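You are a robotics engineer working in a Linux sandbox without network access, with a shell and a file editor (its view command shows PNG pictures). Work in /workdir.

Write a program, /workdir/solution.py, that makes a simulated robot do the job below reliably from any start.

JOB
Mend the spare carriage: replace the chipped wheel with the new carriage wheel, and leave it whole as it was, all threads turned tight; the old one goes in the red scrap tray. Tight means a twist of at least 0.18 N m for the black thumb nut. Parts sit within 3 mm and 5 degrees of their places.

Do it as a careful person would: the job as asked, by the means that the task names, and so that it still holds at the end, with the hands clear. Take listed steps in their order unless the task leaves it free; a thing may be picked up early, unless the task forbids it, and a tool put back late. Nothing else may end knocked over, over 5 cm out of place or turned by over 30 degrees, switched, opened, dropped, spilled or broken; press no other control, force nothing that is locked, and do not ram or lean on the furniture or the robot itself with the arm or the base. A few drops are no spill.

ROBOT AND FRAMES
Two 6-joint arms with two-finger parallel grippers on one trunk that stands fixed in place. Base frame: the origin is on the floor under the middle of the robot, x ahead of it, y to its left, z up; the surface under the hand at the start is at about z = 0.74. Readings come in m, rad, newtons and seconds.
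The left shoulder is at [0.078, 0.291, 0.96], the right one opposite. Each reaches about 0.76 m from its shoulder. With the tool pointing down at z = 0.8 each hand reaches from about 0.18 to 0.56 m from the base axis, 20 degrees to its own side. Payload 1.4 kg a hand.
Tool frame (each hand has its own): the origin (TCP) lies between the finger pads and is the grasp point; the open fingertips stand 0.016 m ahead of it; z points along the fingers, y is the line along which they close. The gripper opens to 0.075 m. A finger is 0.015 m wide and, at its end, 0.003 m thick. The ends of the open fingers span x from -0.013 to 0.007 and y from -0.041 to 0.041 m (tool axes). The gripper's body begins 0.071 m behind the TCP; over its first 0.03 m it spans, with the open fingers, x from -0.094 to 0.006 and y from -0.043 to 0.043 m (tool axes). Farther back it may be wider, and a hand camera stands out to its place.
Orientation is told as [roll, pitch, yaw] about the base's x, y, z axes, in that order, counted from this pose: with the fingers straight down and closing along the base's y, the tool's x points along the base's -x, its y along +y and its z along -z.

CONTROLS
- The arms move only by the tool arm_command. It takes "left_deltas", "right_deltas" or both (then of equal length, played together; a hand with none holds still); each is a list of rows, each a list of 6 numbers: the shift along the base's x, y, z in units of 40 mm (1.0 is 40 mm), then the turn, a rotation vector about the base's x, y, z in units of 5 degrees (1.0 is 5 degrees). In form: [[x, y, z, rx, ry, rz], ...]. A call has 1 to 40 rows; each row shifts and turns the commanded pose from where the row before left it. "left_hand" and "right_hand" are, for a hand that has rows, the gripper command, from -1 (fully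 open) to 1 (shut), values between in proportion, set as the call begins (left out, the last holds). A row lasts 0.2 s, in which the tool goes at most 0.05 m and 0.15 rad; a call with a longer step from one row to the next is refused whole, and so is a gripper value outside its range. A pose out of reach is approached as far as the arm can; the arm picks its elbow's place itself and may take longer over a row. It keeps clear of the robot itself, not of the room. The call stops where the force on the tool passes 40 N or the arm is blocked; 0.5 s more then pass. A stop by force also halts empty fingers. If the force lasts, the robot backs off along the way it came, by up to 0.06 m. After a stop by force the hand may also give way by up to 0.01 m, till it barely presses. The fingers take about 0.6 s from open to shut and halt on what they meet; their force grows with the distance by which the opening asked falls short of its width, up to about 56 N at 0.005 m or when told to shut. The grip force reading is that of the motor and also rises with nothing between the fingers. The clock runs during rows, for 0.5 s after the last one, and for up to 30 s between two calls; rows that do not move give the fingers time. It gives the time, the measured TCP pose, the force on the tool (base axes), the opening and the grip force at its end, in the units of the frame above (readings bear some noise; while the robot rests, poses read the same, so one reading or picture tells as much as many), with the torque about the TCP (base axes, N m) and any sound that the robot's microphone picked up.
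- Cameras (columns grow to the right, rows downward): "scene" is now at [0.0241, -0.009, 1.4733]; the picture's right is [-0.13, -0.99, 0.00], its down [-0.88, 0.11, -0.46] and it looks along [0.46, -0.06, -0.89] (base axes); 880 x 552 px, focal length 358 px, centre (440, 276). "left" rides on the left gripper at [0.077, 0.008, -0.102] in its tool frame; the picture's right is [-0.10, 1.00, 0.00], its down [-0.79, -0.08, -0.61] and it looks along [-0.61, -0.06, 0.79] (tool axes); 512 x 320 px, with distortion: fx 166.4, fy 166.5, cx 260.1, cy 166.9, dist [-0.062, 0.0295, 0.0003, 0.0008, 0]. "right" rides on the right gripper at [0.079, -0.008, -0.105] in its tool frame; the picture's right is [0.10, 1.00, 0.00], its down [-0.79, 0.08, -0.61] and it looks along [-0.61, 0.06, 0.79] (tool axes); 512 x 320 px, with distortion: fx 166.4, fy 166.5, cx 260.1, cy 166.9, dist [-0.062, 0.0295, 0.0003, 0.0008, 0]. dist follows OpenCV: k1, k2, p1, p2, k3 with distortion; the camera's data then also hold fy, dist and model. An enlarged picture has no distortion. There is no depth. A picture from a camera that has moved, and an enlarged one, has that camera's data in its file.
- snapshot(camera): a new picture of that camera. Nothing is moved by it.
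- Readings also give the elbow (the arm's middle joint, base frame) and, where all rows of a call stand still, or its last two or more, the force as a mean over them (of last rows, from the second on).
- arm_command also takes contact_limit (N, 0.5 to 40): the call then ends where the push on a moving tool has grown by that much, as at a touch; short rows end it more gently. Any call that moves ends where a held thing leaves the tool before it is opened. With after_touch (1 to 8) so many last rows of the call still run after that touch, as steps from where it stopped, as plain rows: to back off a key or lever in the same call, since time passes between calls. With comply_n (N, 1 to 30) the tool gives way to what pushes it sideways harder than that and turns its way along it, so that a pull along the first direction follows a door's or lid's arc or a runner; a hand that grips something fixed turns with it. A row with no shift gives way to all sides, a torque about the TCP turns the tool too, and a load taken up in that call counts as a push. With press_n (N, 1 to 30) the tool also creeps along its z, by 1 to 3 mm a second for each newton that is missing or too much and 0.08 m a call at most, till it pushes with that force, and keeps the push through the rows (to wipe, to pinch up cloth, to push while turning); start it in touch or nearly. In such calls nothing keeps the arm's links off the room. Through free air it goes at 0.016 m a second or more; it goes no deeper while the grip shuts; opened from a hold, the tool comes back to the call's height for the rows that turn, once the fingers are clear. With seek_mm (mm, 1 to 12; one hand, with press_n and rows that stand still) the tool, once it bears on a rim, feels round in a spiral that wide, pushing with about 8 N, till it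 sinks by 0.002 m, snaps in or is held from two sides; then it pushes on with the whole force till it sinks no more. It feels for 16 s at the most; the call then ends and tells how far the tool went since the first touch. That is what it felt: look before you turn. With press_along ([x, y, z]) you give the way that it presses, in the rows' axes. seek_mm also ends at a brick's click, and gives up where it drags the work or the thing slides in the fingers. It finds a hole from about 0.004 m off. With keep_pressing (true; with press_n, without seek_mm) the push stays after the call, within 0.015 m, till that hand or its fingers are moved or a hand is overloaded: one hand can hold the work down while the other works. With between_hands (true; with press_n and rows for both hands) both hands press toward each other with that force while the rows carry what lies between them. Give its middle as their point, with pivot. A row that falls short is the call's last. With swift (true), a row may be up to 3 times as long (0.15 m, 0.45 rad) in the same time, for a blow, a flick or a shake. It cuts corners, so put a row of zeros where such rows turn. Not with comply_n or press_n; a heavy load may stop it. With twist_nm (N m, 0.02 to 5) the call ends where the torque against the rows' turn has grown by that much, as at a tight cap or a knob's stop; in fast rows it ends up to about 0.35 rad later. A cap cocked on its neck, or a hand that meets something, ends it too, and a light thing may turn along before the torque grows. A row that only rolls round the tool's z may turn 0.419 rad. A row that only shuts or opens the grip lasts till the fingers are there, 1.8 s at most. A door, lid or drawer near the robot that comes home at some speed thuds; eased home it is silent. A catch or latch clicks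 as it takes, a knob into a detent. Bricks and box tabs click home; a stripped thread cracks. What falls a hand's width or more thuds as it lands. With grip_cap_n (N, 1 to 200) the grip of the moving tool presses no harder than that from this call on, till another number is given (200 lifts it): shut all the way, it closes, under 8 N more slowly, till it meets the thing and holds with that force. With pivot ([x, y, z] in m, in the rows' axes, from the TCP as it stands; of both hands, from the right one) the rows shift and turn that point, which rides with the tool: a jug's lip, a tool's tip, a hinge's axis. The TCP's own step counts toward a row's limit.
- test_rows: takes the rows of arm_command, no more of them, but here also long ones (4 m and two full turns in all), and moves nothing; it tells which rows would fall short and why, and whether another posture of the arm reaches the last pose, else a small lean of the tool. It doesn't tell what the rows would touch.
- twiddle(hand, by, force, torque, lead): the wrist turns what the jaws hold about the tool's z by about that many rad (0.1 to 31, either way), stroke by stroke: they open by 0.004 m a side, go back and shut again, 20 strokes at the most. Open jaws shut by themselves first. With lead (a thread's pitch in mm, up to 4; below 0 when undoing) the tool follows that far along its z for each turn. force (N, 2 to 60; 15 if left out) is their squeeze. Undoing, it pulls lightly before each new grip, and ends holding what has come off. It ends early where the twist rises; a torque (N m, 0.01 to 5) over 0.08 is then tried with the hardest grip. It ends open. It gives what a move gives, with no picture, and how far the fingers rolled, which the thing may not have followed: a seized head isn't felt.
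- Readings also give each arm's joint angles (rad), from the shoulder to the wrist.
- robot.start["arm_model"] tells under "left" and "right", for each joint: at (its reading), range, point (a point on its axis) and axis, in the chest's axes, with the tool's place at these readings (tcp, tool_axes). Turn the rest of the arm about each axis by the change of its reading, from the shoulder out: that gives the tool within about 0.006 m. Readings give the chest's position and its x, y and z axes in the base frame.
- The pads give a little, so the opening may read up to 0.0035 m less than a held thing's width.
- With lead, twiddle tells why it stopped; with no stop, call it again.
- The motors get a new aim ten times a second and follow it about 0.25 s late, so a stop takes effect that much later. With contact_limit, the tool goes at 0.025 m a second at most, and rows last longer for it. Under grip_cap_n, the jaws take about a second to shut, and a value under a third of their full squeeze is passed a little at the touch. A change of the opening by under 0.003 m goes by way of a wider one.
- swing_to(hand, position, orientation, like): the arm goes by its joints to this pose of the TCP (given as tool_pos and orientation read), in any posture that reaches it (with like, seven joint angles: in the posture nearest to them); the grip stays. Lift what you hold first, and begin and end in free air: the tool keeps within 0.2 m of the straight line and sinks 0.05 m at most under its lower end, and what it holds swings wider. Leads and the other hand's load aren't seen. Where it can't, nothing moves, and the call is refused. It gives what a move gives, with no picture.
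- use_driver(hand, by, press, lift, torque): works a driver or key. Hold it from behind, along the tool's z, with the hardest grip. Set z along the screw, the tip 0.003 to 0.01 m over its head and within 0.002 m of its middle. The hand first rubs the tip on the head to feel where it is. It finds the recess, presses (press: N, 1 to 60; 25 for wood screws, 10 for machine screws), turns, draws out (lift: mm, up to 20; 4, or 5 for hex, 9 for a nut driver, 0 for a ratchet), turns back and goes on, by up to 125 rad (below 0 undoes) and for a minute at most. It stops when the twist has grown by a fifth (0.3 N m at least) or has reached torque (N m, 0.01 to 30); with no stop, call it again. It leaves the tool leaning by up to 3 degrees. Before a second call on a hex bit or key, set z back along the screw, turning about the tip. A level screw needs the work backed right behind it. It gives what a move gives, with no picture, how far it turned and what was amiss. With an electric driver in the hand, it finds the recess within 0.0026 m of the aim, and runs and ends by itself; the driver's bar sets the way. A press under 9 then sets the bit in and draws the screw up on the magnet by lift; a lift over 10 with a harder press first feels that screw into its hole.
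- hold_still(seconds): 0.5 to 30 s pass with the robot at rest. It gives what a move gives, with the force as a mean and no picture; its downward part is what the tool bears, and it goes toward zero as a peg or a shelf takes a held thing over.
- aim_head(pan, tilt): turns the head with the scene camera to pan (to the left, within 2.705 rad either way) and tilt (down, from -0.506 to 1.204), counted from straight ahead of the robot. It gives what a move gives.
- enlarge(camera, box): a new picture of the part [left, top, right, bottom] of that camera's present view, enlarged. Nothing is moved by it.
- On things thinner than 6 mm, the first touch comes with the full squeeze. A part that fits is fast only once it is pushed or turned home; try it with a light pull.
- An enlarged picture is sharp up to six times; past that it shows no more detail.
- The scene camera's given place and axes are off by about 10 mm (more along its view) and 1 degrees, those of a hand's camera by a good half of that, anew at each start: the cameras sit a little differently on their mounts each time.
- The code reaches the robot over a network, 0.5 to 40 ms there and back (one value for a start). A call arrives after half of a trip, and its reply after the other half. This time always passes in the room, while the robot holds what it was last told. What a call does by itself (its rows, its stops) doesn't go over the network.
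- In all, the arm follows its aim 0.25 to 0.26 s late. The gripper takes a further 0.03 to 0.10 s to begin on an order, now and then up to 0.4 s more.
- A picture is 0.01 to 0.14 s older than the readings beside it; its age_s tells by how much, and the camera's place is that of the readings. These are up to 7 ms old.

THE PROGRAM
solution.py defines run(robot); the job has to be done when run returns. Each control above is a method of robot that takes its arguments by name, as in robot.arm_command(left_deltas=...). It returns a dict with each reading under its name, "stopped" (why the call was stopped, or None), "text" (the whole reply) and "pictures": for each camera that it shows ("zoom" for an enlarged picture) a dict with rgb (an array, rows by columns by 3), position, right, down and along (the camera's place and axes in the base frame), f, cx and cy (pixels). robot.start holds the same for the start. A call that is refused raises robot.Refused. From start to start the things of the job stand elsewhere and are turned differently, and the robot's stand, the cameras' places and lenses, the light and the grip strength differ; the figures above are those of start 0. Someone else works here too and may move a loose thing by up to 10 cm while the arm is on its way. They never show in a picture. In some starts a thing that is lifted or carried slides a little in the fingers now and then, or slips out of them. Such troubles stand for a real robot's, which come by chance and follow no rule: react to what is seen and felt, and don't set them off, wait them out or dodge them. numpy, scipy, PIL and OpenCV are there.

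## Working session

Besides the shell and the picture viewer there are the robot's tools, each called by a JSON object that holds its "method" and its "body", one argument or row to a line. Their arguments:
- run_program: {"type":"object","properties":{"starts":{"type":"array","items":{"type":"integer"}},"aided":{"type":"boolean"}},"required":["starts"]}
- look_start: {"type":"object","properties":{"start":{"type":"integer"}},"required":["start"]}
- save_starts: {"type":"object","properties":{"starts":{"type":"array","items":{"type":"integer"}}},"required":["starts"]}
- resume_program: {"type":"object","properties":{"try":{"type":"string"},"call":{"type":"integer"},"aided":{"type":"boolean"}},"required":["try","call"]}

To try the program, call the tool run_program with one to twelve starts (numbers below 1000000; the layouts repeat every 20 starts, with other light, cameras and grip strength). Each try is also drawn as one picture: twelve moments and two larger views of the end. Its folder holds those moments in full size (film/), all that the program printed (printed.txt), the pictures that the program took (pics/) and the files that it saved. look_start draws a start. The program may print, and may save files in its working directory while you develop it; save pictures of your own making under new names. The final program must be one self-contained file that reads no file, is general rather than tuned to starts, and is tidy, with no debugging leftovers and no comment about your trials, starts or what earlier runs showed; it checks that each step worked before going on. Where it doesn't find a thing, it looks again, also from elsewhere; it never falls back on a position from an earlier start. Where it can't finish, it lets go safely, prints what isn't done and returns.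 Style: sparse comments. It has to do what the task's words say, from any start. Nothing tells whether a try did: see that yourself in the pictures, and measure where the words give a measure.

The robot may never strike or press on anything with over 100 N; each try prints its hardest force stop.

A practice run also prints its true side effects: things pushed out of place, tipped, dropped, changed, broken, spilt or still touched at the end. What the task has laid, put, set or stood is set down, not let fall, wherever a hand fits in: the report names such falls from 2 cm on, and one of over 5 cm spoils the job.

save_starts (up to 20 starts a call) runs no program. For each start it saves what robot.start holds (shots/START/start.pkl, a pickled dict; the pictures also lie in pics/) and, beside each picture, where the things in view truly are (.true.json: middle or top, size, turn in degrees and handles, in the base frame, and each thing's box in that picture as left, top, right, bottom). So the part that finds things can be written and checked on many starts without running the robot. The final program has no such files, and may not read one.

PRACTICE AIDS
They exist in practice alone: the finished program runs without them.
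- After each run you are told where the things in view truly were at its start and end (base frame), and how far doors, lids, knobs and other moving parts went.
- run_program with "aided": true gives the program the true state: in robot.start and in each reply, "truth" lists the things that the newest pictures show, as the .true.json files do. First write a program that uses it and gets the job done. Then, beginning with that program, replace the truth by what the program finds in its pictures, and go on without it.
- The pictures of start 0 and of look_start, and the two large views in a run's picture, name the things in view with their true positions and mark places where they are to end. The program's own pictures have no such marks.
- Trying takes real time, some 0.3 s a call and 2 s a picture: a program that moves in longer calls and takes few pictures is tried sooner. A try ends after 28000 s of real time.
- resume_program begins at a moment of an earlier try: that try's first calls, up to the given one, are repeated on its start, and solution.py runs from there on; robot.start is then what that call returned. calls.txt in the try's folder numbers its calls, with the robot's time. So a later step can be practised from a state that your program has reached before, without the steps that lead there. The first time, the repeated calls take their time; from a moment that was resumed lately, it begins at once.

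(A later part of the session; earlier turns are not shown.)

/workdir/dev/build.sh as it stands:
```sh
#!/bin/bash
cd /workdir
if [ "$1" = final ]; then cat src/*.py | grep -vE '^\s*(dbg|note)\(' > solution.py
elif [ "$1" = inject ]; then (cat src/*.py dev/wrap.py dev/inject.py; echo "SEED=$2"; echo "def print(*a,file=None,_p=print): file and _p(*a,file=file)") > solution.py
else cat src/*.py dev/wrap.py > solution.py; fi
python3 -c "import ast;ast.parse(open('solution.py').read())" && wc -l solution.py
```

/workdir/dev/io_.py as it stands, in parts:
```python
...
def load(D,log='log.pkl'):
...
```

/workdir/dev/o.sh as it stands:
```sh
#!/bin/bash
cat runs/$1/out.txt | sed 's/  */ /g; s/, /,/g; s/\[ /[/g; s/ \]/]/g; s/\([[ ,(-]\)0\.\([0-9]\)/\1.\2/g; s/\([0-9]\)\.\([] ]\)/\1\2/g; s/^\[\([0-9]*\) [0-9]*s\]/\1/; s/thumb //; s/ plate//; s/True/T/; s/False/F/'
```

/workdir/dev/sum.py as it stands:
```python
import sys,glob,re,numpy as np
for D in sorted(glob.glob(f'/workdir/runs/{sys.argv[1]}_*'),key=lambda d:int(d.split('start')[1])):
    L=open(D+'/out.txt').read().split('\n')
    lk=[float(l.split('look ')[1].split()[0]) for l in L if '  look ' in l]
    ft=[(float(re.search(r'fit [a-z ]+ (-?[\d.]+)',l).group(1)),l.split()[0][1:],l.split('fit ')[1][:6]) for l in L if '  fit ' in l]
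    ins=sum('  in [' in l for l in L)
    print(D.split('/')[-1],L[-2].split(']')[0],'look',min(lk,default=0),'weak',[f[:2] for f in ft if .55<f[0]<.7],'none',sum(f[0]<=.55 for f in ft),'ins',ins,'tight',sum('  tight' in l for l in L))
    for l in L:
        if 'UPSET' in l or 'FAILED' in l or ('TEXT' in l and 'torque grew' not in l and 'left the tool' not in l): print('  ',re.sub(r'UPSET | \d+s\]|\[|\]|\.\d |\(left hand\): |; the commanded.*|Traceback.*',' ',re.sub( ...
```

{"method": "run_program", "body": {
  "starts": [40,41,42,43,44,45,46,47,48,49,50,51],
  "aided": true
}}

```text
start 40: the program ran to its end; ended at 1224 s after 549 calls; force stops 0; side effects: none; picture: runs/021_start40/film.png
truly, at the start (base frame, m): carriage wheel middle [0.267, 0.101, 0.747], turned 104.0 degrees; carriage wheel middle [0.426, -0.01, 0.779], turned -45.0 degrees; carriage wheel middle [0.477, 0.041, 0.779], turned -45.0 degrees; carriage wheel middle [0.395, 0.123, 0.779], turned -45.0 degrees; carriage cover plate middle [0.41, 0.057, 0.802], turned -45.0 degrees; black thumb nut middle [0.375, 0.092, 0.81], turned -45.0 degrees; black thumb nut middle [0.445, 0.021, 0.81], turned -45.0 degrees; chipped wheel middle [0.344, 0.072, 0.779], turned -45.0 degrees; red scrap tray top [0.578, -0.086, 0.744], turned -35.0 degrees; letter y cutout middle [0.207, 0.394, 0.748], turned -51.0 degrees; red scrap tray middle [0.578, -0.086, 0.755], turned -35.0 degrees; letter o cutout middle [0.262, 0.448, 0.748], turned -50.0 degrees; letter a cutout middle [0.157, 0.444, 0.748], turned -35.0 degrees; letter m cutout middle [0.316, 0.503, 0.748], turned -41.0 degrees; leaflet middle [0.629, 0.36, 0.873], turned -33.0 degrees; letter c cutout middle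 [0.211, 0.499, 0.748], turned -57.0 degrees
truly, at the end (base frame, m): carriage wheel middle [0.343, 0.073, 0.779], turned 152.0 degrees; carriage wheel middle [0.426, -0.01, 0.779], turned -45.0 degrees; carriage wheel middle [0.477, 0.041, 0.779], turned -45.0 degrees; carriage wheel middle [0.395, 0.123, 0.779], turned -45.0 degrees; carriage cover plate middle [0.409, 0.057, 0.802], turned -45.0 degrees; brass collar middle [0.374, 0.092, 0.797], turned -98.0 degrees; black thumb nut middle [0.375, 0.092, 0.81], turned -62.0 degrees; black thumb nut middle [0.445, 0.021, 0.81], turned -37.0 degrees; chipped wheel middle [0.581, -0.086, 0.751], turned -89.0 degrees; red scrap tray top [0.578, -0.086, 0.744], turned -35.0 degrees; letter a cutout middle [0.157, 0.444, 0.748], turned -35.0 degrees; letter c cutout middle [0.211, 0.499, 0.748], turned -57.0 degrees; letter y cutout middle [0.207, 0.394, 0.748], turned -51.0 degrees; letter o cutout middle [0.262, 0.448, 0.748], turned -50.0 degrees; short frame strip middle [0.168, 0.546, 0.746], turned 45.0 degrees; letter g cutout middle [0.266, 0.553, 0.748], turned -54.0 degrees
new wheel: the new wheel does not go on
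new wheel: the new wheel does not go on
collar: stopped in row 15 (left hand): the held thing left the tool; the commanded pose is now the measured one

start 41: the program ran to its end; ended at 1152 s after 537 calls; force stops 0; side effects: none; picture: runs/021_start41/film.png
truly, at the start (base frame, m): carriage wheel middle [0.494, 0.24, 0.747], turned -86.0 degrees; carriage wheel middle [0.496, -0.01, 0.779], turned -45.0 degrees; carriage wheel middle [0.547, 0.041, 0.779], turned -45.0 degrees; carriage wheel middle [0.465, 0.123, 0.779], turned -45.0 degrees; carriage cover plate middle [0.481, 0.057, 0.802], turned -45.0 degrees; black thumb nut middle [0.445, 0.092, 0.81], turned -45.0 degrees; black thumb nut middle [0.516, 0.021, 0.81], turned -45.0 degrees; chipped wheel middle [0.414, 0.072, 0.779], turned -45.0 degrees; red scrap tray top [0.656, -0.028, 0.744], turned -25.0 degrees; letter y cutout middle [0.278, 0.394, 0.748], turned -51.0 degrees; letter o cutout middle [0.332, 0.448, 0.748], turned -50.0 degrees; letter a cutout middle [0.228, 0.444, 0.748], turned -35.0 degrees; red scrap tray middle [0.656, -0.028, 0.755], turned -25.0 degrees
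truly, at the end (base frame, m): carriage wheel middle [0.414, 0.073, 0.779], turned -82.0 degrees; carriage wheel middle [0.496, -0.01, 0.779], turned -45.0 degrees; carriage wheel middle [0.547, 0.041, 0.779], turned -45.0 degrees; carriage wheel middle [0.465, 0.123, 0.779], turned -45.0 degrees; carriage cover plate middle [0.48, 0.057, 0.802], turned -45.0 degrees; brass collar middle [0.445, 0.092, 0.797], turned -46.0 degrees; brass collar middle [0.516, 0.021, 0.797], turned -90.0 degrees; black thumb nut middle [0.445, 0.092, 0.81], turned -60.0 degrees; black thumb nut middle [0.516, 0.021, 0.81], turned -71.0 degrees; chipped wheel middle [0.669, -0.034, 0.751], turned 33.0 degrees; red scrap tray top [0.655, -0.028, 0.744], turned -25.0 degrees; letter a cutout middle [0.228, 0.444, 0.748], turned -35.0 degrees; letter c cutout middle [0.282, 0.499, 0.748], turned -57.0 degrees; short frame strip middle [0.239, 0.546, 0.746], turned 45.0 degrees; letter y cutout middle [0.278, 0.394, 0.748], turned -51.0 degrees; letter o cutout middle [0.332, 0.448, 0.748], turned -50.0 degrees
collar: the collar has moved

start 42: the program ran to its end; ended at 1056 s after 458 calls; force stops 0; side effects: none; picture: runs/021_start42/film.png
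truly, at the start (base frame, m): carriage wheel middle [0.36, 0.083, 0.747], turned -167.0 degrees; carriage wheel middle [0.496, 0.061, 0.779], turned -45.0 degrees; carriage wheel middle [0.465, 0.194, 0.779], turned -45.0 degrees; carriage cover plate middle [0.481, 0.127, 0.802], turned -45.0 degrees; black thumb nut middle [0.445, 0.163, 0.81], turned -45.0 degrees; black thumb nut middle [0.516, 0.092, 0.81], turned -45.0 degrees; chipped wheel middle [0.414, 0.143, 0.779], turned -45.0 degrees; red scrap tray top [0.566, 0.308, 0.744], turned -31.0 degrees; letter y cutout middle [0.278, 0.465, 0.748], turned -51.0 degrees; red scrap tray middle [0.566, 0.308, 0.755], turned -31.0 degrees; letter o cutout middle [0.332, 0.519, 0.748], turned -50.0 degrees; letter a cutout middle [0.228, 0.515, 0.748], turned -35.0 degrees; letter c cutout middle [0.282, 0.569, 0.748], turned -57.0 degrees; letter m cutout middle [0.387, 0.573, 0.748], turned -41.0 degrees
truly, at the end (base frame, m): carriage wheel middle [0.415, 0.143, 0.779], turned -128.0 degrees; carriage wheel middle [0.496, 0.061, 0.779], turned -45.0 degrees; carriage wheel middle [0.465, 0.194, 0.779], turned -45.0 degrees; carriage cover plate middle [0.481, 0.127, 0.802], turned -45.0 degrees; brass collar middle [0.446, 0.163, 0.797], turned -47.0 degrees; black thumb nut middle [0.445, 0.163, 0.81], turned -54.0 degrees; black thumb nut middle [0.516, 0.092, 0.81], turned -47.0 degrees; chipped wheel middle [0.567, 0.311, 0.751], turned -46.0 degrees; red scrap tray top [0.566, 0.308, 0.744], turned -31.0 degrees; letter a cutout middle [0.228, 0.515, 0.748], turned -35.0 degrees; letter y cutout middle [0.278, 0.465, 0.748], turned -51.0 degrees; letter o cutout middle [0.332, 0.519, 0.748],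 turned -50.0 degrees; letter c cutout middle [0.282, 0.569, 0.748], turned -57.0 degrees; short frame strip middle [0.239, 0.617, 0.746], turned 45.0 degrees; letter g cutout middle [0.337, 0.624, 0.748], turned -54.0 degrees; letter m cutout middle [0.387, 0.573, 0.748], turned -41.0 degrees

start 43: the program ran to its end; ended at 1047 s after 467 calls; force stops 0; side effects: none; picture: runs/021_start43/film.png
truly, at the start (base frame, m): carriage wheel middle [0.326, 0.105, 0.747], turned -69.0 degrees; carriage wheel middle [0.496, 0.061, 0.779], turned -45.0 degrees; carriage wheel middle [0.465, 0.194, 0.779], turned -45.0 degrees; carriage cover plate middle [0.481, 0.127, 0.802], turned -45.0 degrees; black thumb nut middle [0.445, 0.163, 0.81], turned -45.0 degrees; black thumb nut middle [0.516, 0.092, 0.81], turned -45.0 degrees; chipped wheel middle [0.414, 0.143, 0.779], turned -45.0 degrees; red scrap tray top [0.644, 0.052, 0.744], turned -24.0 degrees; letter y cutout middle [0.278, 0.465, 0.748], turned -51.0 degrees; letter o cutout middle [0.332, 0.519, 0.748], turned -50.0 degrees; letter a cutout middle [0.228, 0.515, 0.748], turned -35.0 degrees; letter c cutout middle [0.282, 0.569, 0.748], turned -57.0 degrees; letter m cutout middle [0.387, 0.574, 0.748], turned -41.0 degrees; short frame strip middle [0.239, 0.617, 0.746], turned 45.0 degrees; letter g cutout middle [0.336, 0.624, 0.748], turned -54.0 degrees; leaflet middle [0.695, 0.371, 0.873], turned -49.0 degrees
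truly, at the end (base frame, m): carriage wheel middle [0.414, 0.143, 0.779], turned -29.0 degrees; carriage wheel middle [0.496, 0.061, 0.779], turned -45.0 degrees; carriage wheel middle [0.465, 0.194, 0.779], turned -45.0 degrees; carriage cover plate middle [0.48, 0.128, 0.802], turned -45.0 degrees; brass collar middle [0.445, 0.162, 0.797], turned -45.0 degrees; black thumb nut middle [0.445, 0.163, 0.81], turned -56.0 degrees; black thumb nut middle [0.516, 0.092, 0.81], turned -48.0 degrees; chipped wheel middle [0.647, 0.052, 0.751], turned -86.0 degrees; red scrap tray top [0.644, 0.052, 0.744], turned -24.0 degrees; letter a cutout middle [0.228, 0.515, 0.748], turned -35.0 degrees; letter y cutout middle [0.278, 0.465, 0.748], turned -51.0 degrees; letter c cutout middle [0.282, 0.569, 0.748], turned -57.0 degrees; letter o cutout middle [0.332, 0.519, 0.748], turned -50.0 degrees; short frame strip middle [0.239, 0.617, 0.746], turned 45.0 degrees; letter g cutout middle [0.336, 0.624, 0.748], turned -54.0 degrees; letter m cutout middle [0.387, 0.574, 0.748], turned -41.0 degrees

start 44: the program ran to its end; ended at 1053 s after 462 calls; force stops 0; side effects: none; picture: runs/021_start44/film.png
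truly, at the start (base frame, m): carriage wheel middle [0.298, 0.206, 0.747], turned -44.0 degrees; carriage wheel middle [0.426, -0.01, 0.779], turned -45.0 degrees; carriage wheel middle [0.477, 0.041, 0.779], turned -45.0 degrees; carriage wheel middle [0.395, 0.123, 0.779], turned -45.0 degrees; carriage cover plate middle [0.41, 0.057, 0.802], turned -45.0 degrees; black thumb nut middle [0.375, 0.092, 0.81], turned -45.0 degrees; black thumb nut middle [0.445, 0.021, 0.81], turned -45.0 degrees; chipped wheel middle [0.344, 0.072, 0.779], turned -45.0 degrees; red scrap tray top [0.564, -0.027, 0.744], turned -40.0 degrees; letter y cutout middle [0.207, 0.394, 0.748], turned -51.0 degrees; letter o cutout middle [0.262, 0.448, 0.748], turned -50.0 degrees; leaflet middle [0.591, 0.393, 0.873], turned -61.0 degrees; letter m cutout middle [0.316, 0.503, 0.748], turned -41.0 degrees; letter a cutout middle [0.157, 0.444, 0.748], turned -35.0 degrees; letter c cutout middle [0.211, 0.499, 0.748], turned -57.0 degrees; red scrap tray middle [0.564, -0.027, 0.755], turned -40.0 degrees
truly, at the end (base frame, m): carriage wheel middle [0.344, 0.072, 0.779], turned 8.0 degrees; carriage wheel middle [0.426, -0.01, 0.779], turned -45.0 degrees; carriage wheel middle [0.477, 0.041, 0.779], turned -45.0 degrees; carriage wheel middle [0.395, 0.123, 0.779], turned -45.0 degrees; carriage cover plate middle [0.411, 0.056, 0.802], turned -45.0 degrees; brass collar middle [0.374, 0.093, 0.797], turned -44.0 degrees; black thumb nut middle [0.375, 0.092, 0.81], turned -61.0 degrees; black thumb nut middle [0.445, 0.021, 0.81], turned -52.0 degrees; chipped wheel middle [0.564, -0.029, 0.751], turned -85.0 degrees; red scrap tray top [0.564, -0.027, 0.744], turned -40.0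 degrees; letter o cutout middle [0.262, 0.448, 0.748], turned -50.0 degrees; letter c cutout middle [0.211, 0.499, 0.748], turned -57.0 degrees; letter y cutout middle [0.207, 0.394, 0.748], turned -51.0 degrees; letter a cutout middle [0.157, 0.444, 0.748], turned -35.0 degrees; short frame strip middle [0.168, 0.546, 0.746], turned 45.0 degrees; letter g cutout middle [0.266, 0.553, 0.748], turned -54.0 degrees

start 45: the program ran to its end; ended at 1070 s after 489 calls; force stops 0; side effects: none; picture: runs/021_start45/film.png
truly, at the start (base frame, m): carriage wheel middle [0.514, 0.128, 0.747], turned -93.0 degrees; carriage wheel middle [0.461, -0.045, 0.779], turned -45.0 degrees; carriage wheel middle [0.512, 0.006, 0.779], turned -45.0 degrees; carriage wheel middle [0.43, 0.088, 0.779], turned -45.0 degrees; carriage cover plate middle [0.445, 0.021, 0.802], turned -45.0 degrees; black thumb nut middle [0.41, 0.057, 0.81], turned -45.0 degrees; black thumb nut middle [0.481, -0.014, 0.81], turned -45.0 degrees; chipped wheel middle [0.379, 0.037, 0.779], turned -45.0 degrees; red scrap tray top [0.665, -0.065, 0.744], turned -31.0 degrees; letter y cutout middle [0.242, 0.359, 0.748], turned -51.0 degrees; letter o cutout middle [0.297, 0.413, 0.748], turned -50.0 degrees; letter a cutout middle [0.192, 0.409, 0.748], turned -35.0 degrees; leaflet middle [0.581, 0.318, 0.873], turned -36.0 degrees; letter c cutout middle [0.247, 0.463, 0.748], turned -57.0 degrees; letter m cutout middle [0.351, 0.467, 0.748], turned -41.0 degrees; letter g cutout middle [0.301, 0.518, 0.748], turned -54.0 degrees
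truly, at the end (base frame, m): carriage wheel middle [0.379, 0.037, 0.779], turned -72.0 degrees; carriage wheel middle [0.461, -0.045, 0.779], turned -45.0 degrees; carriage wheel middle [0.512, 0.006, 0.779], turned -45.0 degrees; carriage wheel middle [0.43, 0.088, 0.779], turned -45.0 degrees; carriage cover plate middle [0.445, 0.021, 0.802], turned -45.0 degrees; brass collar middle [0.409, 0.057, 0.797], turned -41.0 degrees; black thumb nut middle [0.41, 0.057, 0.81], turned -58.0 degrees; black thumb nut middle [0.481, -0.014, 0.81], turned -114.0 degrees; chipped wheel middle [0.681, -0.084, 0.751], turned 17.0 degrees; red scrap tray top [0.665, -0.065, 0.744], turned -30.0 degrees; letter c cutout middle [0.247, 0.463, 0.748], turned -57.0 degrees; short frame strip middle [0.204, 0.511, 0.746], turned 45.0 degrees; letter a cutout middle [0.192, 0.409, 0.748], turned -35.0 degrees; letter g cutout middle [0.301, 0.518, 0.748], turned -54.0 degrees; letter o cutout middle [0.297, 0.413, 0.748], turned -50.0 degrees; letter y cutout middle [0.242, 0.359, 0.748], turned -51.0 degrees

start 46: the program ran to its end; ended at 1285 s after 587 calls; force stops 0; side effects: none; picture: runs/021_start46/film.png
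truly, at the start (base frame, m): carriage wheel middle [0.4, 0.453, 0.747], turned 11.0 degrees; carriage wheel middle [0.496, 0.061, 0.779], turned -45.0 degrees; carriage wheel middle [0.465, 0.194, 0.779], turned -45.0 degrees; carriage cover plate middle [0.481, 0.127, 0.802], turned -45.0 degrees; black thumb nut middle [0.445, 0.163, 0.81], turned -45.0 degrees; black thumb nut middle [0.516, 0.092, 0.81], turned -45.0 degrees; chipped wheel middle [0.414, 0.143, 0.779], turned -45.0 degrees; red scrap tray top [0.724, 0.088, 0.744], turned -64.0 degrees; letter y cutout middle [0.278, 0.465, 0.748], turned -51.0 degrees; letter a cutout middle [0.228, 0.515, 0.748], turned -35.0 degrees; letter o cutout middle [0.332, 0.519, 0.748], turned -50.0 degrees; letter c cutout middle [0.282, 0.569, 0.748], turned -57.0 degrees; letter m cutout middle [0.387, 0.574, 0.748], turned -41.0 degrees
truly, at the end (base frame, m): carriage wheel middle [0.414, 0.143, 0.779], turned -23.0 degrees; carriage wheel middle [0.496, 0.061, 0.779], turned -45.0 degrees; carriage wheel middle [0.465, 0.194, 0.779], turned -45.0 degrees; carriage cover plate middle [0.48, 0.128, 0.802], turned -45.0 degrees; brass collar middle [0.445, 0.163, 0.797], turned -52.0 degrees; brass collar middle [0.516, 0.093, 0.797], turned -43.0 degrees; black thumb nut middle [0.445, 0.163, 0.81], turned -55.0 degrees; black thumb nut middle [0.516, 0.092, 0.81], turned -78.0 degrees; chipped wheel middle [0.74, 0.077, 0.751], turned 11.0 degrees; red scrap tray top [0.724, 0.088, 0.744], turned -64.0 degrees; letter a cutout middle [0.228, 0.515, 0.748], turned -35.0 degrees; letter y cutout middle [0.278, 0.465, 0.748], turned -51.0 degrees; letter o cutout middle [0.332, 0.519, 0.748], turned -50.0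 degrees; letter c cutout middle [0.282, 0.569, 0.748], turned -57.0 degrees; short frame strip middle [0.239, 0.617, 0.746], turned 45.0 degrees; letter g cutout middle [0.336, 0.624, 0.748], turned -54.0 degrees
thumb nut: the thumb nut has moved

start 47: the program ran to its end; ended at 1025 s after 453 calls; force stops 0; side effects: none; picture: runs/021_start47/film.png
truly, at the start (base frame, m): carriage wheel middle [0.487, 0.193, 0.747], turned 114.0 degrees; carriage wheel middle [0.426, -0.01, 0.779], turned -45.0 degrees; carriage wheel middle [0.477, 0.041, 0.779], turned -45.0 degrees; carriage wheel middle [0.395, 0.123, 0.779], turned -45.0 degrees; carriage cover plate middle [0.41, 0.057, 0.802], turned -45.0 degrees; black thumb nut middle [0.375, 0.092, 0.81], turned -45.0 degrees; black thumb nut middle [0.445, 0.021, 0.81], turned -45.0 degrees; chipped wheel middle [0.344, 0.072, 0.779], turned -45.0 degrees; red scrap tray top [0.61, -0.019, 0.744], turned -40.0 degrees; letter y cutout middle [0.207, 0.394, 0.748], turned -51.0 degrees; letter o cutout middle [0.262, 0.448, 0.748], turned -50.0 degrees; letter a cutout middle [0.157, 0.444, 0.748], turned -35.0 degrees; letter m cutout middle [0.316, 0.503, 0.748], turned -41.0 degrees; letter c cutout middle [0.211, 0.499, 0.748], turned -57.0 degrees; leaflet middle [0.677, 0.375, 0.873], turned -32.0 degrees; letter g cutout middle [0.266, 0.553, 0.748], turned -54.0 degrees
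truly, at the end (base frame, m): carriage wheel middle [0.343, 0.072, 0.779], turned 118.0 degrees; carriage wheel middle [0.426, -0.01, 0.779], turned -45.0 degrees; carriage wheel middle [0.477, 0.041, 0.779], turned -45.0 degrees; carriage wheel middle [0.395, 0.123, 0.779], turned -45.0 degrees; carriage cover plate middle [0.409, 0.056, 0.802], turned -45.0 degrees; brass collar middle [0.375, 0.092, 0.797], turned -45.0 degrees; black thumb nut middle [0.375, 0.092, 0.81], turned -59.0 degrees; black thumb nut middle [0.445, 0.021, 0.81], turned -53.0 degrees; chipped wheel middle [0.611, -0.02, 0.751], turned -80.0 degrees; red scrap tray top [0.61, -0.019, 0.744], turned -40.0 degrees; letter c cutout middle [0.211, 0.499, 0.748], turned -57.0 degrees; letter a cutout middle [0.157, 0.444, 0.748], turned -35.0 degrees; letter o cutout middle [0.262, 0.448, 0.748], turned -50.0 degrees; letter y cutout middle [0.207, 0.394, 0.748], turned -51.0 degrees; short frame strip middle [0.168, 0.546, 0.746], turned 45.0 degrees; letter g cutout middle [0.266, 0.553, 0.748], turned -54.0 degrees

start 48: the program ran to its end; ended at 1032 s after 444 calls; force stops 0; side effects: none; picture: runs/021_start48/film.png
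truly, at the start (base frame, m): carriage wheel middle [0.512, 0.232, 0.747], turned 69.0 degrees; carriage wheel middle [0.461, 0.026, 0.779], turned -45.0 degrees; carriage wheel middle [0.512, 0.076, 0.779], turned -45.0 degrees; carriage wheel middle [0.43, 0.158, 0.779], turned -45.0 degrees; carriage cover plate middle [0.445, 0.092, 0.802], turned -45.0 degrees; black thumb nut middle [0.41, 0.127, 0.81], turned -45.0 degrees; black thumb nut middle [0.481, 0.057, 0.81], turned -45.0 degrees; chipped wheel middle [0.379, 0.108, 0.779], turned -45.0 degrees; red scrap tray top [0.655, 0.023, 0.744], turned -52.0 degrees; letter y cutout middle [0.242, 0.429, 0.748], turned -51.0 degrees; letter o cutout middle [0.297, 0.484, 0.748], turned -50.0 degrees; letter a cutout middle [0.192, 0.479, 0.748], turned -35.0 degrees; letter c cutout middle [0.247, 0.534, 0.748], turned -57.0 degrees
truly, at the end (base frame, m): carriage wheel middle [0.379, 0.108, 0.779], turned 72.0 degrees; carriage wheel middle [0.461, 0.026, 0.779], turned -45.0 degrees; carriage wheel middle [0.512, 0.076, 0.779], turned -45.0 degrees; carriage wheel middle [0.43, 0.158, 0.779], turned -45.0 degrees; carriage cover plate middle [0.445, 0.092, 0.802], turned -45.0 degrees; brass collar middle [0.409, 0.127, 0.797], turned -45.0 degrees; black thumb nut middle [0.41, 0.127, 0.81], turned -59.0 degrees; black thumb nut middle [0.481, 0.057, 0.81], turned -43.0 degrees; chipped wheel middle [0.657, 0.022, 0.751], turned -85.0 degrees; red scrap tray top [0.655, 0.023, 0.744], turned -52.0 degrees; letter a cutout middle [0.192, 0.479, 0.748], turned -35.0 degrees; letter y cutout middle [0.242, 0.429, 0.748], turned -51.0 degrees; letter c cutout middle [0.247, 0.534, 0.748], turned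 -57.0 degrees; letter o cutout middle [0.297, 0.484, 0.748], turned -50.0 degrees; short frame strip middle [0.204, 0.581, 0.746], turned 45.0 degrees; letter g cutout middle [0.301, 0.588, 0.748], turned -54.0 degrees

start 49: the program ran to its end; ended at 994 s after 446 calls; force stops 0; side effects: none; picture: runs/021_start49/film.png
truly, at the start (base frame, m): carriage wheel middle [0.343, -0.082, 0.747], turned 44.0 degrees; carriage wheel middle [0.461, -0.045, 0.779], turned -45.0 degrees; carriage wheel middle [0.512, 0.006, 0.779], turned -45.0 degrees; carriage wheel middle [0.43, 0.088, 0.779], turned -45.0 degrees; carriage cover plate middle [0.445, 0.021, 0.802], turned -45.0 degrees; black thumb nut middle [0.41, 0.057, 0.81], turned -45.0 degrees; black thumb nut middle [0.481, -0.014, 0.81], turned -45.0 degrees; chipped wheel middle [0.379, 0.037, 0.779], turned -45.0 degrees; red scrap tray top [0.585, 0.078, 0.744], turned 41.0 degrees; letter y cutout middle [0.242, 0.359, 0.748], turned -51.0 degrees; red scrap tray middle [0.585, 0.078, 0.755], turned 41.0 degrees; letter o cutout middle [0.297, 0.413, 0.748], turned -50.0 degrees; leaflet middle [0.604, 0.328, 0.873], turned -50.0 degrees; letter a cutout middle [0.192, 0.409, 0.748], turned -35.0 degrees; letter c cutout middle [0.247, 0.463, 0.748], turned -57.0 degrees; letter m cutout middle [0.351, 0.467, 0.748], turned -41.0 degrees
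truly, at the end (base frame, m): carriage wheel middle [0.379, 0.037, 0.779], turned 99.0 degrees; carriage wheel middle [0.461, -0.045, 0.779], turned -45.0 degrees; carriage wheel middle [0.512, 0.006, 0.779], turned -45.0 degrees; carriage wheel middle [0.43, 0.088, 0.779], turned -45.0 degrees; carriage cover plate middle [0.445, 0.021, 0.802], turned -46.0 degrees; brass collar middle [0.41, 0.057, 0.797], turned -30.0 degrees; brass collar middle [0.481, -0.013, 0.797], turned -37.0 degrees; black thumb nut middle [0.41, 0.057, 0.81], turned -55.0 degrees; black thumb nut middle [0.481, -0.014, 0.81], turned -61.0 degrees; chipped wheel middle [0.582, 0.079, 0.751], turned -68.0 degrees; red scrap tray top [0.585, 0.078, 0.744], turned 41.0 degrees; letter c cutout middle [0.247, 0.463, 0.748], turned -57.0 degrees; letter a cutout middle [0.192, 0.409, 0.748], turned -35.0 degrees; short frame strip middle [0.204, 0.511, 0.746], turned 45.0 degrees; letter y cutout middle [0.242, 0.359, 0.748], turned -51.0 degrees; letter o cutout middle [0.297, 0.413, 0.748], turned -50.0 degrees
collar: stopped in row 2 (left hand): the held thing left the tool; the commanded pose is now the measured one

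start 50: the program ran to its end; ended at 1058 s after 479 calls; force stops 0; side effects: none; picture: runs/021_start50/film.png
truly, at the start (base frame, m): carriage wheel middle [0.332, 0.213, 0.747], turned 40.0 degrees; carriage wheel middle [0.461, 0.026, 0.779], turned -45.0 degrees; carriage wheel middle [0.512, 0.076, 0.779], turned -45.0 degrees; carriage wheel middle [0.43, 0.158, 0.779], turned -45.0 degrees; carriage cover plate middle [0.445, 0.092, 0.802], turned -45.0 degrees; black thumb nut middle [0.41, 0.127, 0.81], turned -45.0 degrees; black thumb nut middle [0.481, 0.057, 0.81], turned -45.0 degrees; chipped wheel middle [0.379, 0.108, 0.779], turned -45.0 degrees; red scrap tray top [0.591, -0.052, 0.744], turned -46.0 degrees; letter y cutout middle [0.242, 0.429, 0.748], turned -51.0 degrees; letter o cutout middle [0.297, 0.484, 0.748], turned -50.0 degrees; letter a cutout middle [0.192, 0.479, 0.748], turned -35.0 degrees; letter m cutout middle [0.351, 0.538, 0.748], turned -41.0 degrees; letter c cutout middle [0.247, 0.534, 0.748], turned -57.0 degrees; red scrap tray middle [0.591, -0.052, 0.755], turned -46.0 degrees; leaflet middle [0.691, 0.302, 0.873], turned -37.0 degrees
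truly, at the end (base frame, m): carriage wheel middle [0.379, 0.108, 0.779], turned 53.0 degrees; carriage wheel middle [0.461, 0.026, 0.779], turned -45.0 degrees; carriage wheel middle [0.512, 0.076, 0.779], turned -45.0 degrees; carriage wheel middle [0.43, 0.158, 0.779], turned -45.0 degrees; carriage cover plate middle [0.446, 0.092, 0.802], turned -45.0 degrees; brass collar middle [0.41, 0.128, 0.797], turned -45.0 degrees; black thumb nut middle [0.41, 0.127, 0.81], turned -58.0 degrees; black thumb nut middle [0.481, 0.057, 0.81], turned -63.0 degrees; chipped wheel middle [0.599, -0.052, 0.751], turned -39.0 degrees; red scrap tray top [0.591, -0.052, 0.744], turned -46.0 degrees; letter a cutout middle [0.192, 0.479, 0.748], turned -35.0 degrees; letter y cutout middle [0.242, 0.429, 0.748], turned -51.0 degrees; letter c cutout middle [0.247, 0.534, 0.748], turned -57.0 degrees; letter o cutout middle [0.297, 0.484, 0.748], turned -50.0 degrees; short frame strip middle [0.204, 0.581, 0.746], turned 45.0 degrees; letter g cutout middle [0.301, 0.588, 0.748], turned -54.0 degrees

start 51: the program ran to its end; ended at 1066 s after 472 calls; force stops 0; side effects: none; picture: runs/021_start51/film.png
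truly, at the start (base frame, m): carriage wheel middle [0.501, 0.233, 0.747], turned -14.0 degrees; carriage wheel middle [0.461, -0.045, 0.779], turned -45.0 degrees; carriage wheel middle [0.512, 0.006, 0.779], turned -45.0 degrees; carriage wheel middle [0.43, 0.088, 0.779], turned -45.0 degrees; carriage cover plate middle [0.445, 0.021, 0.802], turned -45.0 degrees; black thumb nut middle [0.41, 0.057, 0.81], turned -45.0 degrees; black thumb nut middle [0.481, -0.014, 0.81], turned -45.0 degrees; chipped wheel middle [0.379, 0.037, 0.779], turned -45.0 degrees; red scrap tray top [0.588, -0.114, 0.744], turned -39.0 degrees; letter y cutout middle [0.243, 0.359, 0.748], turned -51.0 degrees; letter o cutout middle [0.297, 0.413, 0.748], turned -50.0 degrees; letter a cutout middle [0.192, 0.409, 0.748], turned -35.0 degrees; letter c cutout middle [0.247, 0.463, 0.748], turned -57.0 degrees; letter m cutout middle [0.351, 0.467, 0.748], turned -41.0 degrees; red scrap tray middle [0.588, -0.114, 0.755], turned -39.0 degrees; letter g cutout middle [0.301, 0.518, 0.748], turned -54.0 degrees
truly, at the end (base frame, m): carriage wheel middle [0.379, 0.037, 0.779], turned -4.0 degrees; carriage wheel middle [0.461, -0.045, 0.779], turned -45.0 degrees; carriage wheel middle [0.512, 0.006, 0.779], turned -45.0 degrees; carriage wheel middle [0.43, 0.088, 0.779], turned -45.0 degrees; carriage cover plate middle [0.446, 0.021, 0.802], turned -45.0 degrees; brass collar middle [0.409, 0.056, 0.797], turned -41.0 degrees; brass collar middle [0.481, -0.015, 0.797], turned -41.0 degrees; black thumb nut middle [0.41, 0.057, 0.81], turned -52.0 degrees; black thumb nut middle [0.481, -0.014, 0.81], turned -105.0 degrees; chipped wheel middle [0.602, -0.124, 0.751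], turned -173.0 degrees; red scrap tray top [0.587, -0.113, 0.744], turned -39.0 degrees; letter c cutout middle [0.247, 0.463, 0.748], turned -57.0 degrees; short frame strip middle [0.204, 0.511, 0.746], turned 45.0 degrees; letter a cutout middle [0.192, 0.409, 0.748], turned -35.0 degrees; letter o cutout middle [0.297, 0.413, 0.748], turned -50.0 degrees; letter y cutout middle [0.243, 0.359, 0.748], turned -51.0 degrees
```

```bash
cd /workdir; python3 dev/sum.py 021 | grep -v thud; bash dev/o.sh 021_start40 | sed -n '/STEP fit a new/,/STEP fit a cover/p' | cut -c1-90; for s in 40 41 45 46 51; do bash dev/o.sh 021_start$s | grep ' tight \[' | cut -c1-150; done
```

```text
021_start40 [544 1216s look 0.88 weak [] none 7 ins 19 tight 2
    208 the new wheel does not go on
    224 the new wheel does not go on
    307 stopped in row 15 the held thing left the tool 
021_start41 [532 1144s look 0.88 weak [] none 5 ins 10 tight 2
    267 the collar has moved
021_start42 [453 1048s look 0.91 weak [(0.65, '202')] none 0 ins 12 tight 2
021_start43 [462 1039s look 0.9 weak [(0.69, '209'), (0.68, '218')] none 0 ins 10 tight 2
021_start44 [457 1045s look 0.88 weak [] none 0 ins 11 tight 2
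021_start45 [484 1062s look 0.87 weak [] none 0 ins 10 tight 2
021_start46 [582 1277s look 0.88 weak [(0.68, '264')] none 5 ins 14 tight 2
    329 the thumb nut has moved
021_start47 [448 1017s look 0.88 weak [(0.69, '227'), (0.67, '302')] none 0 ins 10 tight 2
021_start48 [439 1024s look 0.88 weak [] none 0 ins 10 tight 2
021_start49 [441 986s look 0.9 weak [] none 0 ins 10 tight 2
    135 stopped in row 2 the held thing left the tool 
021_start50 [474 1050s look 0.87 weak [(0.66, '217')] none 0 ins 11 tight 2
021_start51 [467 1057s look 0.89 weak [] none 0 ins 11 tight 2
183 STEP fit a new wheel
185 fit new wheel 1.0 [-.9 -.8 .7 -.2 .7 -0] T
185 at new wheel F [271.1 96.3 740.6] err [-1.1 -.8 .6] tilt 0
189 landed [-1.5 1.5 -.9] [-.2 .2 .5]
190 gripped .0377
194 look .89 [.5 -1.3 -.3 2 -.5 .5]
195 fit new wheel .83 [-.7 0 -.5 -.5 15.6 .1] T
195 in hand err [.4 -.1 .7] tilt 0
200 in [-1.1 -.2 -1.8] [-1.2 .5 -.7]
202 in [0 -.4 7.3] [-1 .1 5]
205 in [-.3 -1.1 6.8] [-.6 .8 7.3]
208 in [-.7 -.8 5.8] [-.8 .6 5.1]
208 UPSET the new wheel does not go on
212 look .88 [.5 .6 0 1.3 -1.7 1.6]
213 fit new wheel .95 [-0 -0 .1 -.3 .1 -0] T
213 in hand err [.3 .1 .2] tilt 1
216 in [.5 .6 -.6] [.1 -.4 .9]
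218 in [.2 -.5 7.3] [-1 .4 6.5]
221 in [.1 -.4 7.6] [-.1 -1.1 8]
224 in [.1 -.5 7] [.3 -.1 8.6]
224 UPSET the new wheel does not go on
228 down [-1.3 -2.2 1.1] [.8 .3 3.3]
232 fit new wheel 1.0 [-1 -1.3 1.7 .8 1.2 0] T
232 at new wheel F [357.7 412.4 741.7] err [-4.5 3.1 1.7] tilt 0
234 fit new wheel 1.0 [1.3 -0 -2.2 1.5 .8 -0] T
234 at new wheel F [359 412.4 739.5] err [-3.2 3.1 -.5] tilt 0
237 landed [-1.7 -.5 -.5] [1.3 -.7 .2]
238 gripped .037
242 look .9 [-2 .1 .4 -2.5 5.3 -4]
243 fit new wheel .87 [1 -.1 -.3 1.1 -22.8 -0] T
243 in hand err [-0 -.1 .8] tilt 1
247 in [-1 -.3 0] [1.3 -.4 .4]
248 in [-.3 .7 .9] [.3 .7 1.6]
252 look .89 [-.2 0 -.6 .1 0 -.4]
253 fit new wheel .95 [-.2 -.2 .9 0 1.2 -0] T
253 at new wheel T [348.1 68 772.8] err [.2 -.4 .8] tilt 0
253 STEP fit a cover
455 tight [19 26 35 32 38 33 27 39.5 44]
537 tight [10 15 32 39 43]
435 tight [12 27 29.9 23 18 34 35 37 32 48]
525 tight [21.3 21 25 29 36 35 38 41 52]
378 tight [35 28 41 42 54]
477 tight [17 22 26 25 34 34 39 46.9]
482 tight [9 23.2 18 23 17 34 34.4 38 38 45]
575 tight [9 9 18 23 28 35 31 34 40 44]
380 tight [12 22 30 17 25 36 41 46]
460 tight [16 16 21 32 29 31 33 47]
```

```bash
cd /workdir && cat > dev/c28.py <<'E'
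import pickle,sys,re,numpy as np
for D in sys.argv[1:]:
    L=pickle.load(open(f'runs/{D}/log.pkl','rb'));ends=[int(l.split()[0][1:]) for l in open(f'runs/{D}/out.txt') if '  tight' in l]
    for e in ends:
        o=[]
        for n,name,kw,r,last in L[e-17:e+3]:
            if name!='arm_command': continue
            t=[t for t in r['truth'] if 'nut' in t['name']]
            if not t: continue
            t=min(t,key=lambda t:np.linalg.norm(np.array(t['centre'])-last['left_tool_pos']))
            o.append(f"{t['yaw']:.0f}/{last['left_wrist_torque'][2]:.2f}".replace('0.','.')+('o' if last['left_gripper_width']>.03 else ''))
        print(D,e,' '.join(o))
E
python3 dev/c28.py 021_start40 021_start45 021_start46
```

```text
021_start40 455 -14/.06 -27/.06 -27/.03o -27/.00o -27/.01o -27/-.05o -27/.02o -27/-.06 -28/.19 -29/.26 -31/.35 -33/.32 -35/.38 -36/.33 -36/.27 -36/.47 -37/.44 -37/.06 -37/-.03o -37/.02o
021_start40 537 -64/-.01 127/.05 127/-.01o 127/.02 -44/.14 -44/.01o -44/.03o -44/.01o -44/.04 -57/.00 -57/.03o -57/-.02 -57/.10 -57/.15 -58/.32 -60/.39 -62/.43 -62/-.10 -62/-.02o -62/-.01o
021_start45 378 96/-.02o 96/-.04o 96/.01o 96/.03 -30/.02 -30/.01o -30/.05 -107/-.09 -107/-.04o -107/-.03o -107/.02o -107/.02 -107/.35 -108/.28 -111/.41 -112/.42 -114/.54 -114/-.02 -114/-.02o -114/-.01o
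021_start45 477 -61/.00 128/.01 128/-.02o 128/-.02 -43/-.02 -43/.00o -43/.00o -43/-.03o -43/-.03 -44/.17 -46/.22 -48/.26 -50/.25 -52/.34 -54/.34 -56/.39 -58/.54 -58/.05 -58/.01o -58/.03o
021_start46 482 -59/-.04 -59/-.01o -59/.00o -59/.01o -59/.02o -59/.01o -59/.05 -60/.09 -62/.24 -64/.18 -66/.23 -68/.17 -70/.34 -73/.35 -74/.38 -76/.38 -78/.45 -79/-.04 -79/.01o -79/.01o
021_start46 575 -31/-.03o -31/.07 -43/-.04 -43/-.01o -43/.01o -43/.00o -43/-.04 -43/.09 -43/.09 -43/.18 -44/.23 -46/.28 -48/.35 -50/.31 -52/.34 -53/.40 -55/.44 -55/.00 -55/-.02o -55/.00o
```

```bash
cd /workdir && cat > dev/c29.py <<'E'
import pickle,sys,glob,numpy as np
n=0
for D in sorted(sum((glob.glob(f'runs/{g}_*') for g in sys.argv[1:]),[])):
    try: L=pickle.load(open(D+'/log.pkl','rb'))
    except Exception: continue
    n+=1;prev={};out=[]
    for k,name,kw,r,last in L:
        cur={}
        for t in r.get('truth') or []:
            if 'centre' in t: cur.setdefault(t['name'],[]).append(np.array(t['centre']))
        if last['left_finger_force']>3: prev={a:b for a,b in prev.items()};
        for nm,ps in cur.items():
            old=prev.setdefault(nm,[])
            for p in ps:
                if old and min(np.linalg.norm(p-o) for o in old)>.02 and p[2]<.76 and last['left_finger_force']<3 and not any(l[4]['left_finger_force']>3 or 'left the tool' in l[3]['text'] for l in L[max(k-5,0):k]) and k>16:
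                    out.append(f"{k} {nm} to {p[:2].round(2)} r{np.linalg.norm(p[:2]-[.078,.291]):.2f}")
                old.append(p)
    if out: print(D[5:].replace('_start',' '),'; '.join(out))
print(n)
E
python3 dev/c29.py '00[5-9]' '01*' '02*'
```

```text
013 0 259 black thumb nut to [0.41 0.35] r0.33
013 11 251 carriage cover plate to [0.32 0.26] r0.25
013 16 221 knurled steel nut to [0.32 0.66] r0.45
016 0 273 black thumb nut to [0.4  0.25] r0.33
017 21 234 knurled steel nut to [0.36 0.63] r0.44
017 29 249 brass collar to [0.28 0.21] r0.22
017 31 260 black thumb nut to [0.5  0.13] r0.45
017 32 372 black thumb nut to [0.39 0.32] r0.31
017 37 158 knurled steel nut to [0.36 0.63] r0.44
017 38 257 brass collar to [0.55 0.21] r0.48
019 32 260 brass collar to [0.34 0.12] r0.31
019 35 342 carriage cover plate to [ 0.55 -0.1 ] r0.62
019 36 309 brass collar to [0.27 0.21] r0.21
021 41 267 brass collar to [0.45 0.44] r0.40; 268 brass collar to [0.48 0.45] r0.43
021 46 328 black thumb nut to [0.31 0.11] r0.29
021 47 239 knurled steel nut to [0.29 0.63] r0.40
021 51 235 knurled steel nut to [0.32 0.59] r0.39
95
```

```bash
cd /workdir && cp -r src /tmp/src_021 && bash dev/build.sh inject 2
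```

```text
1542 solution.py
```

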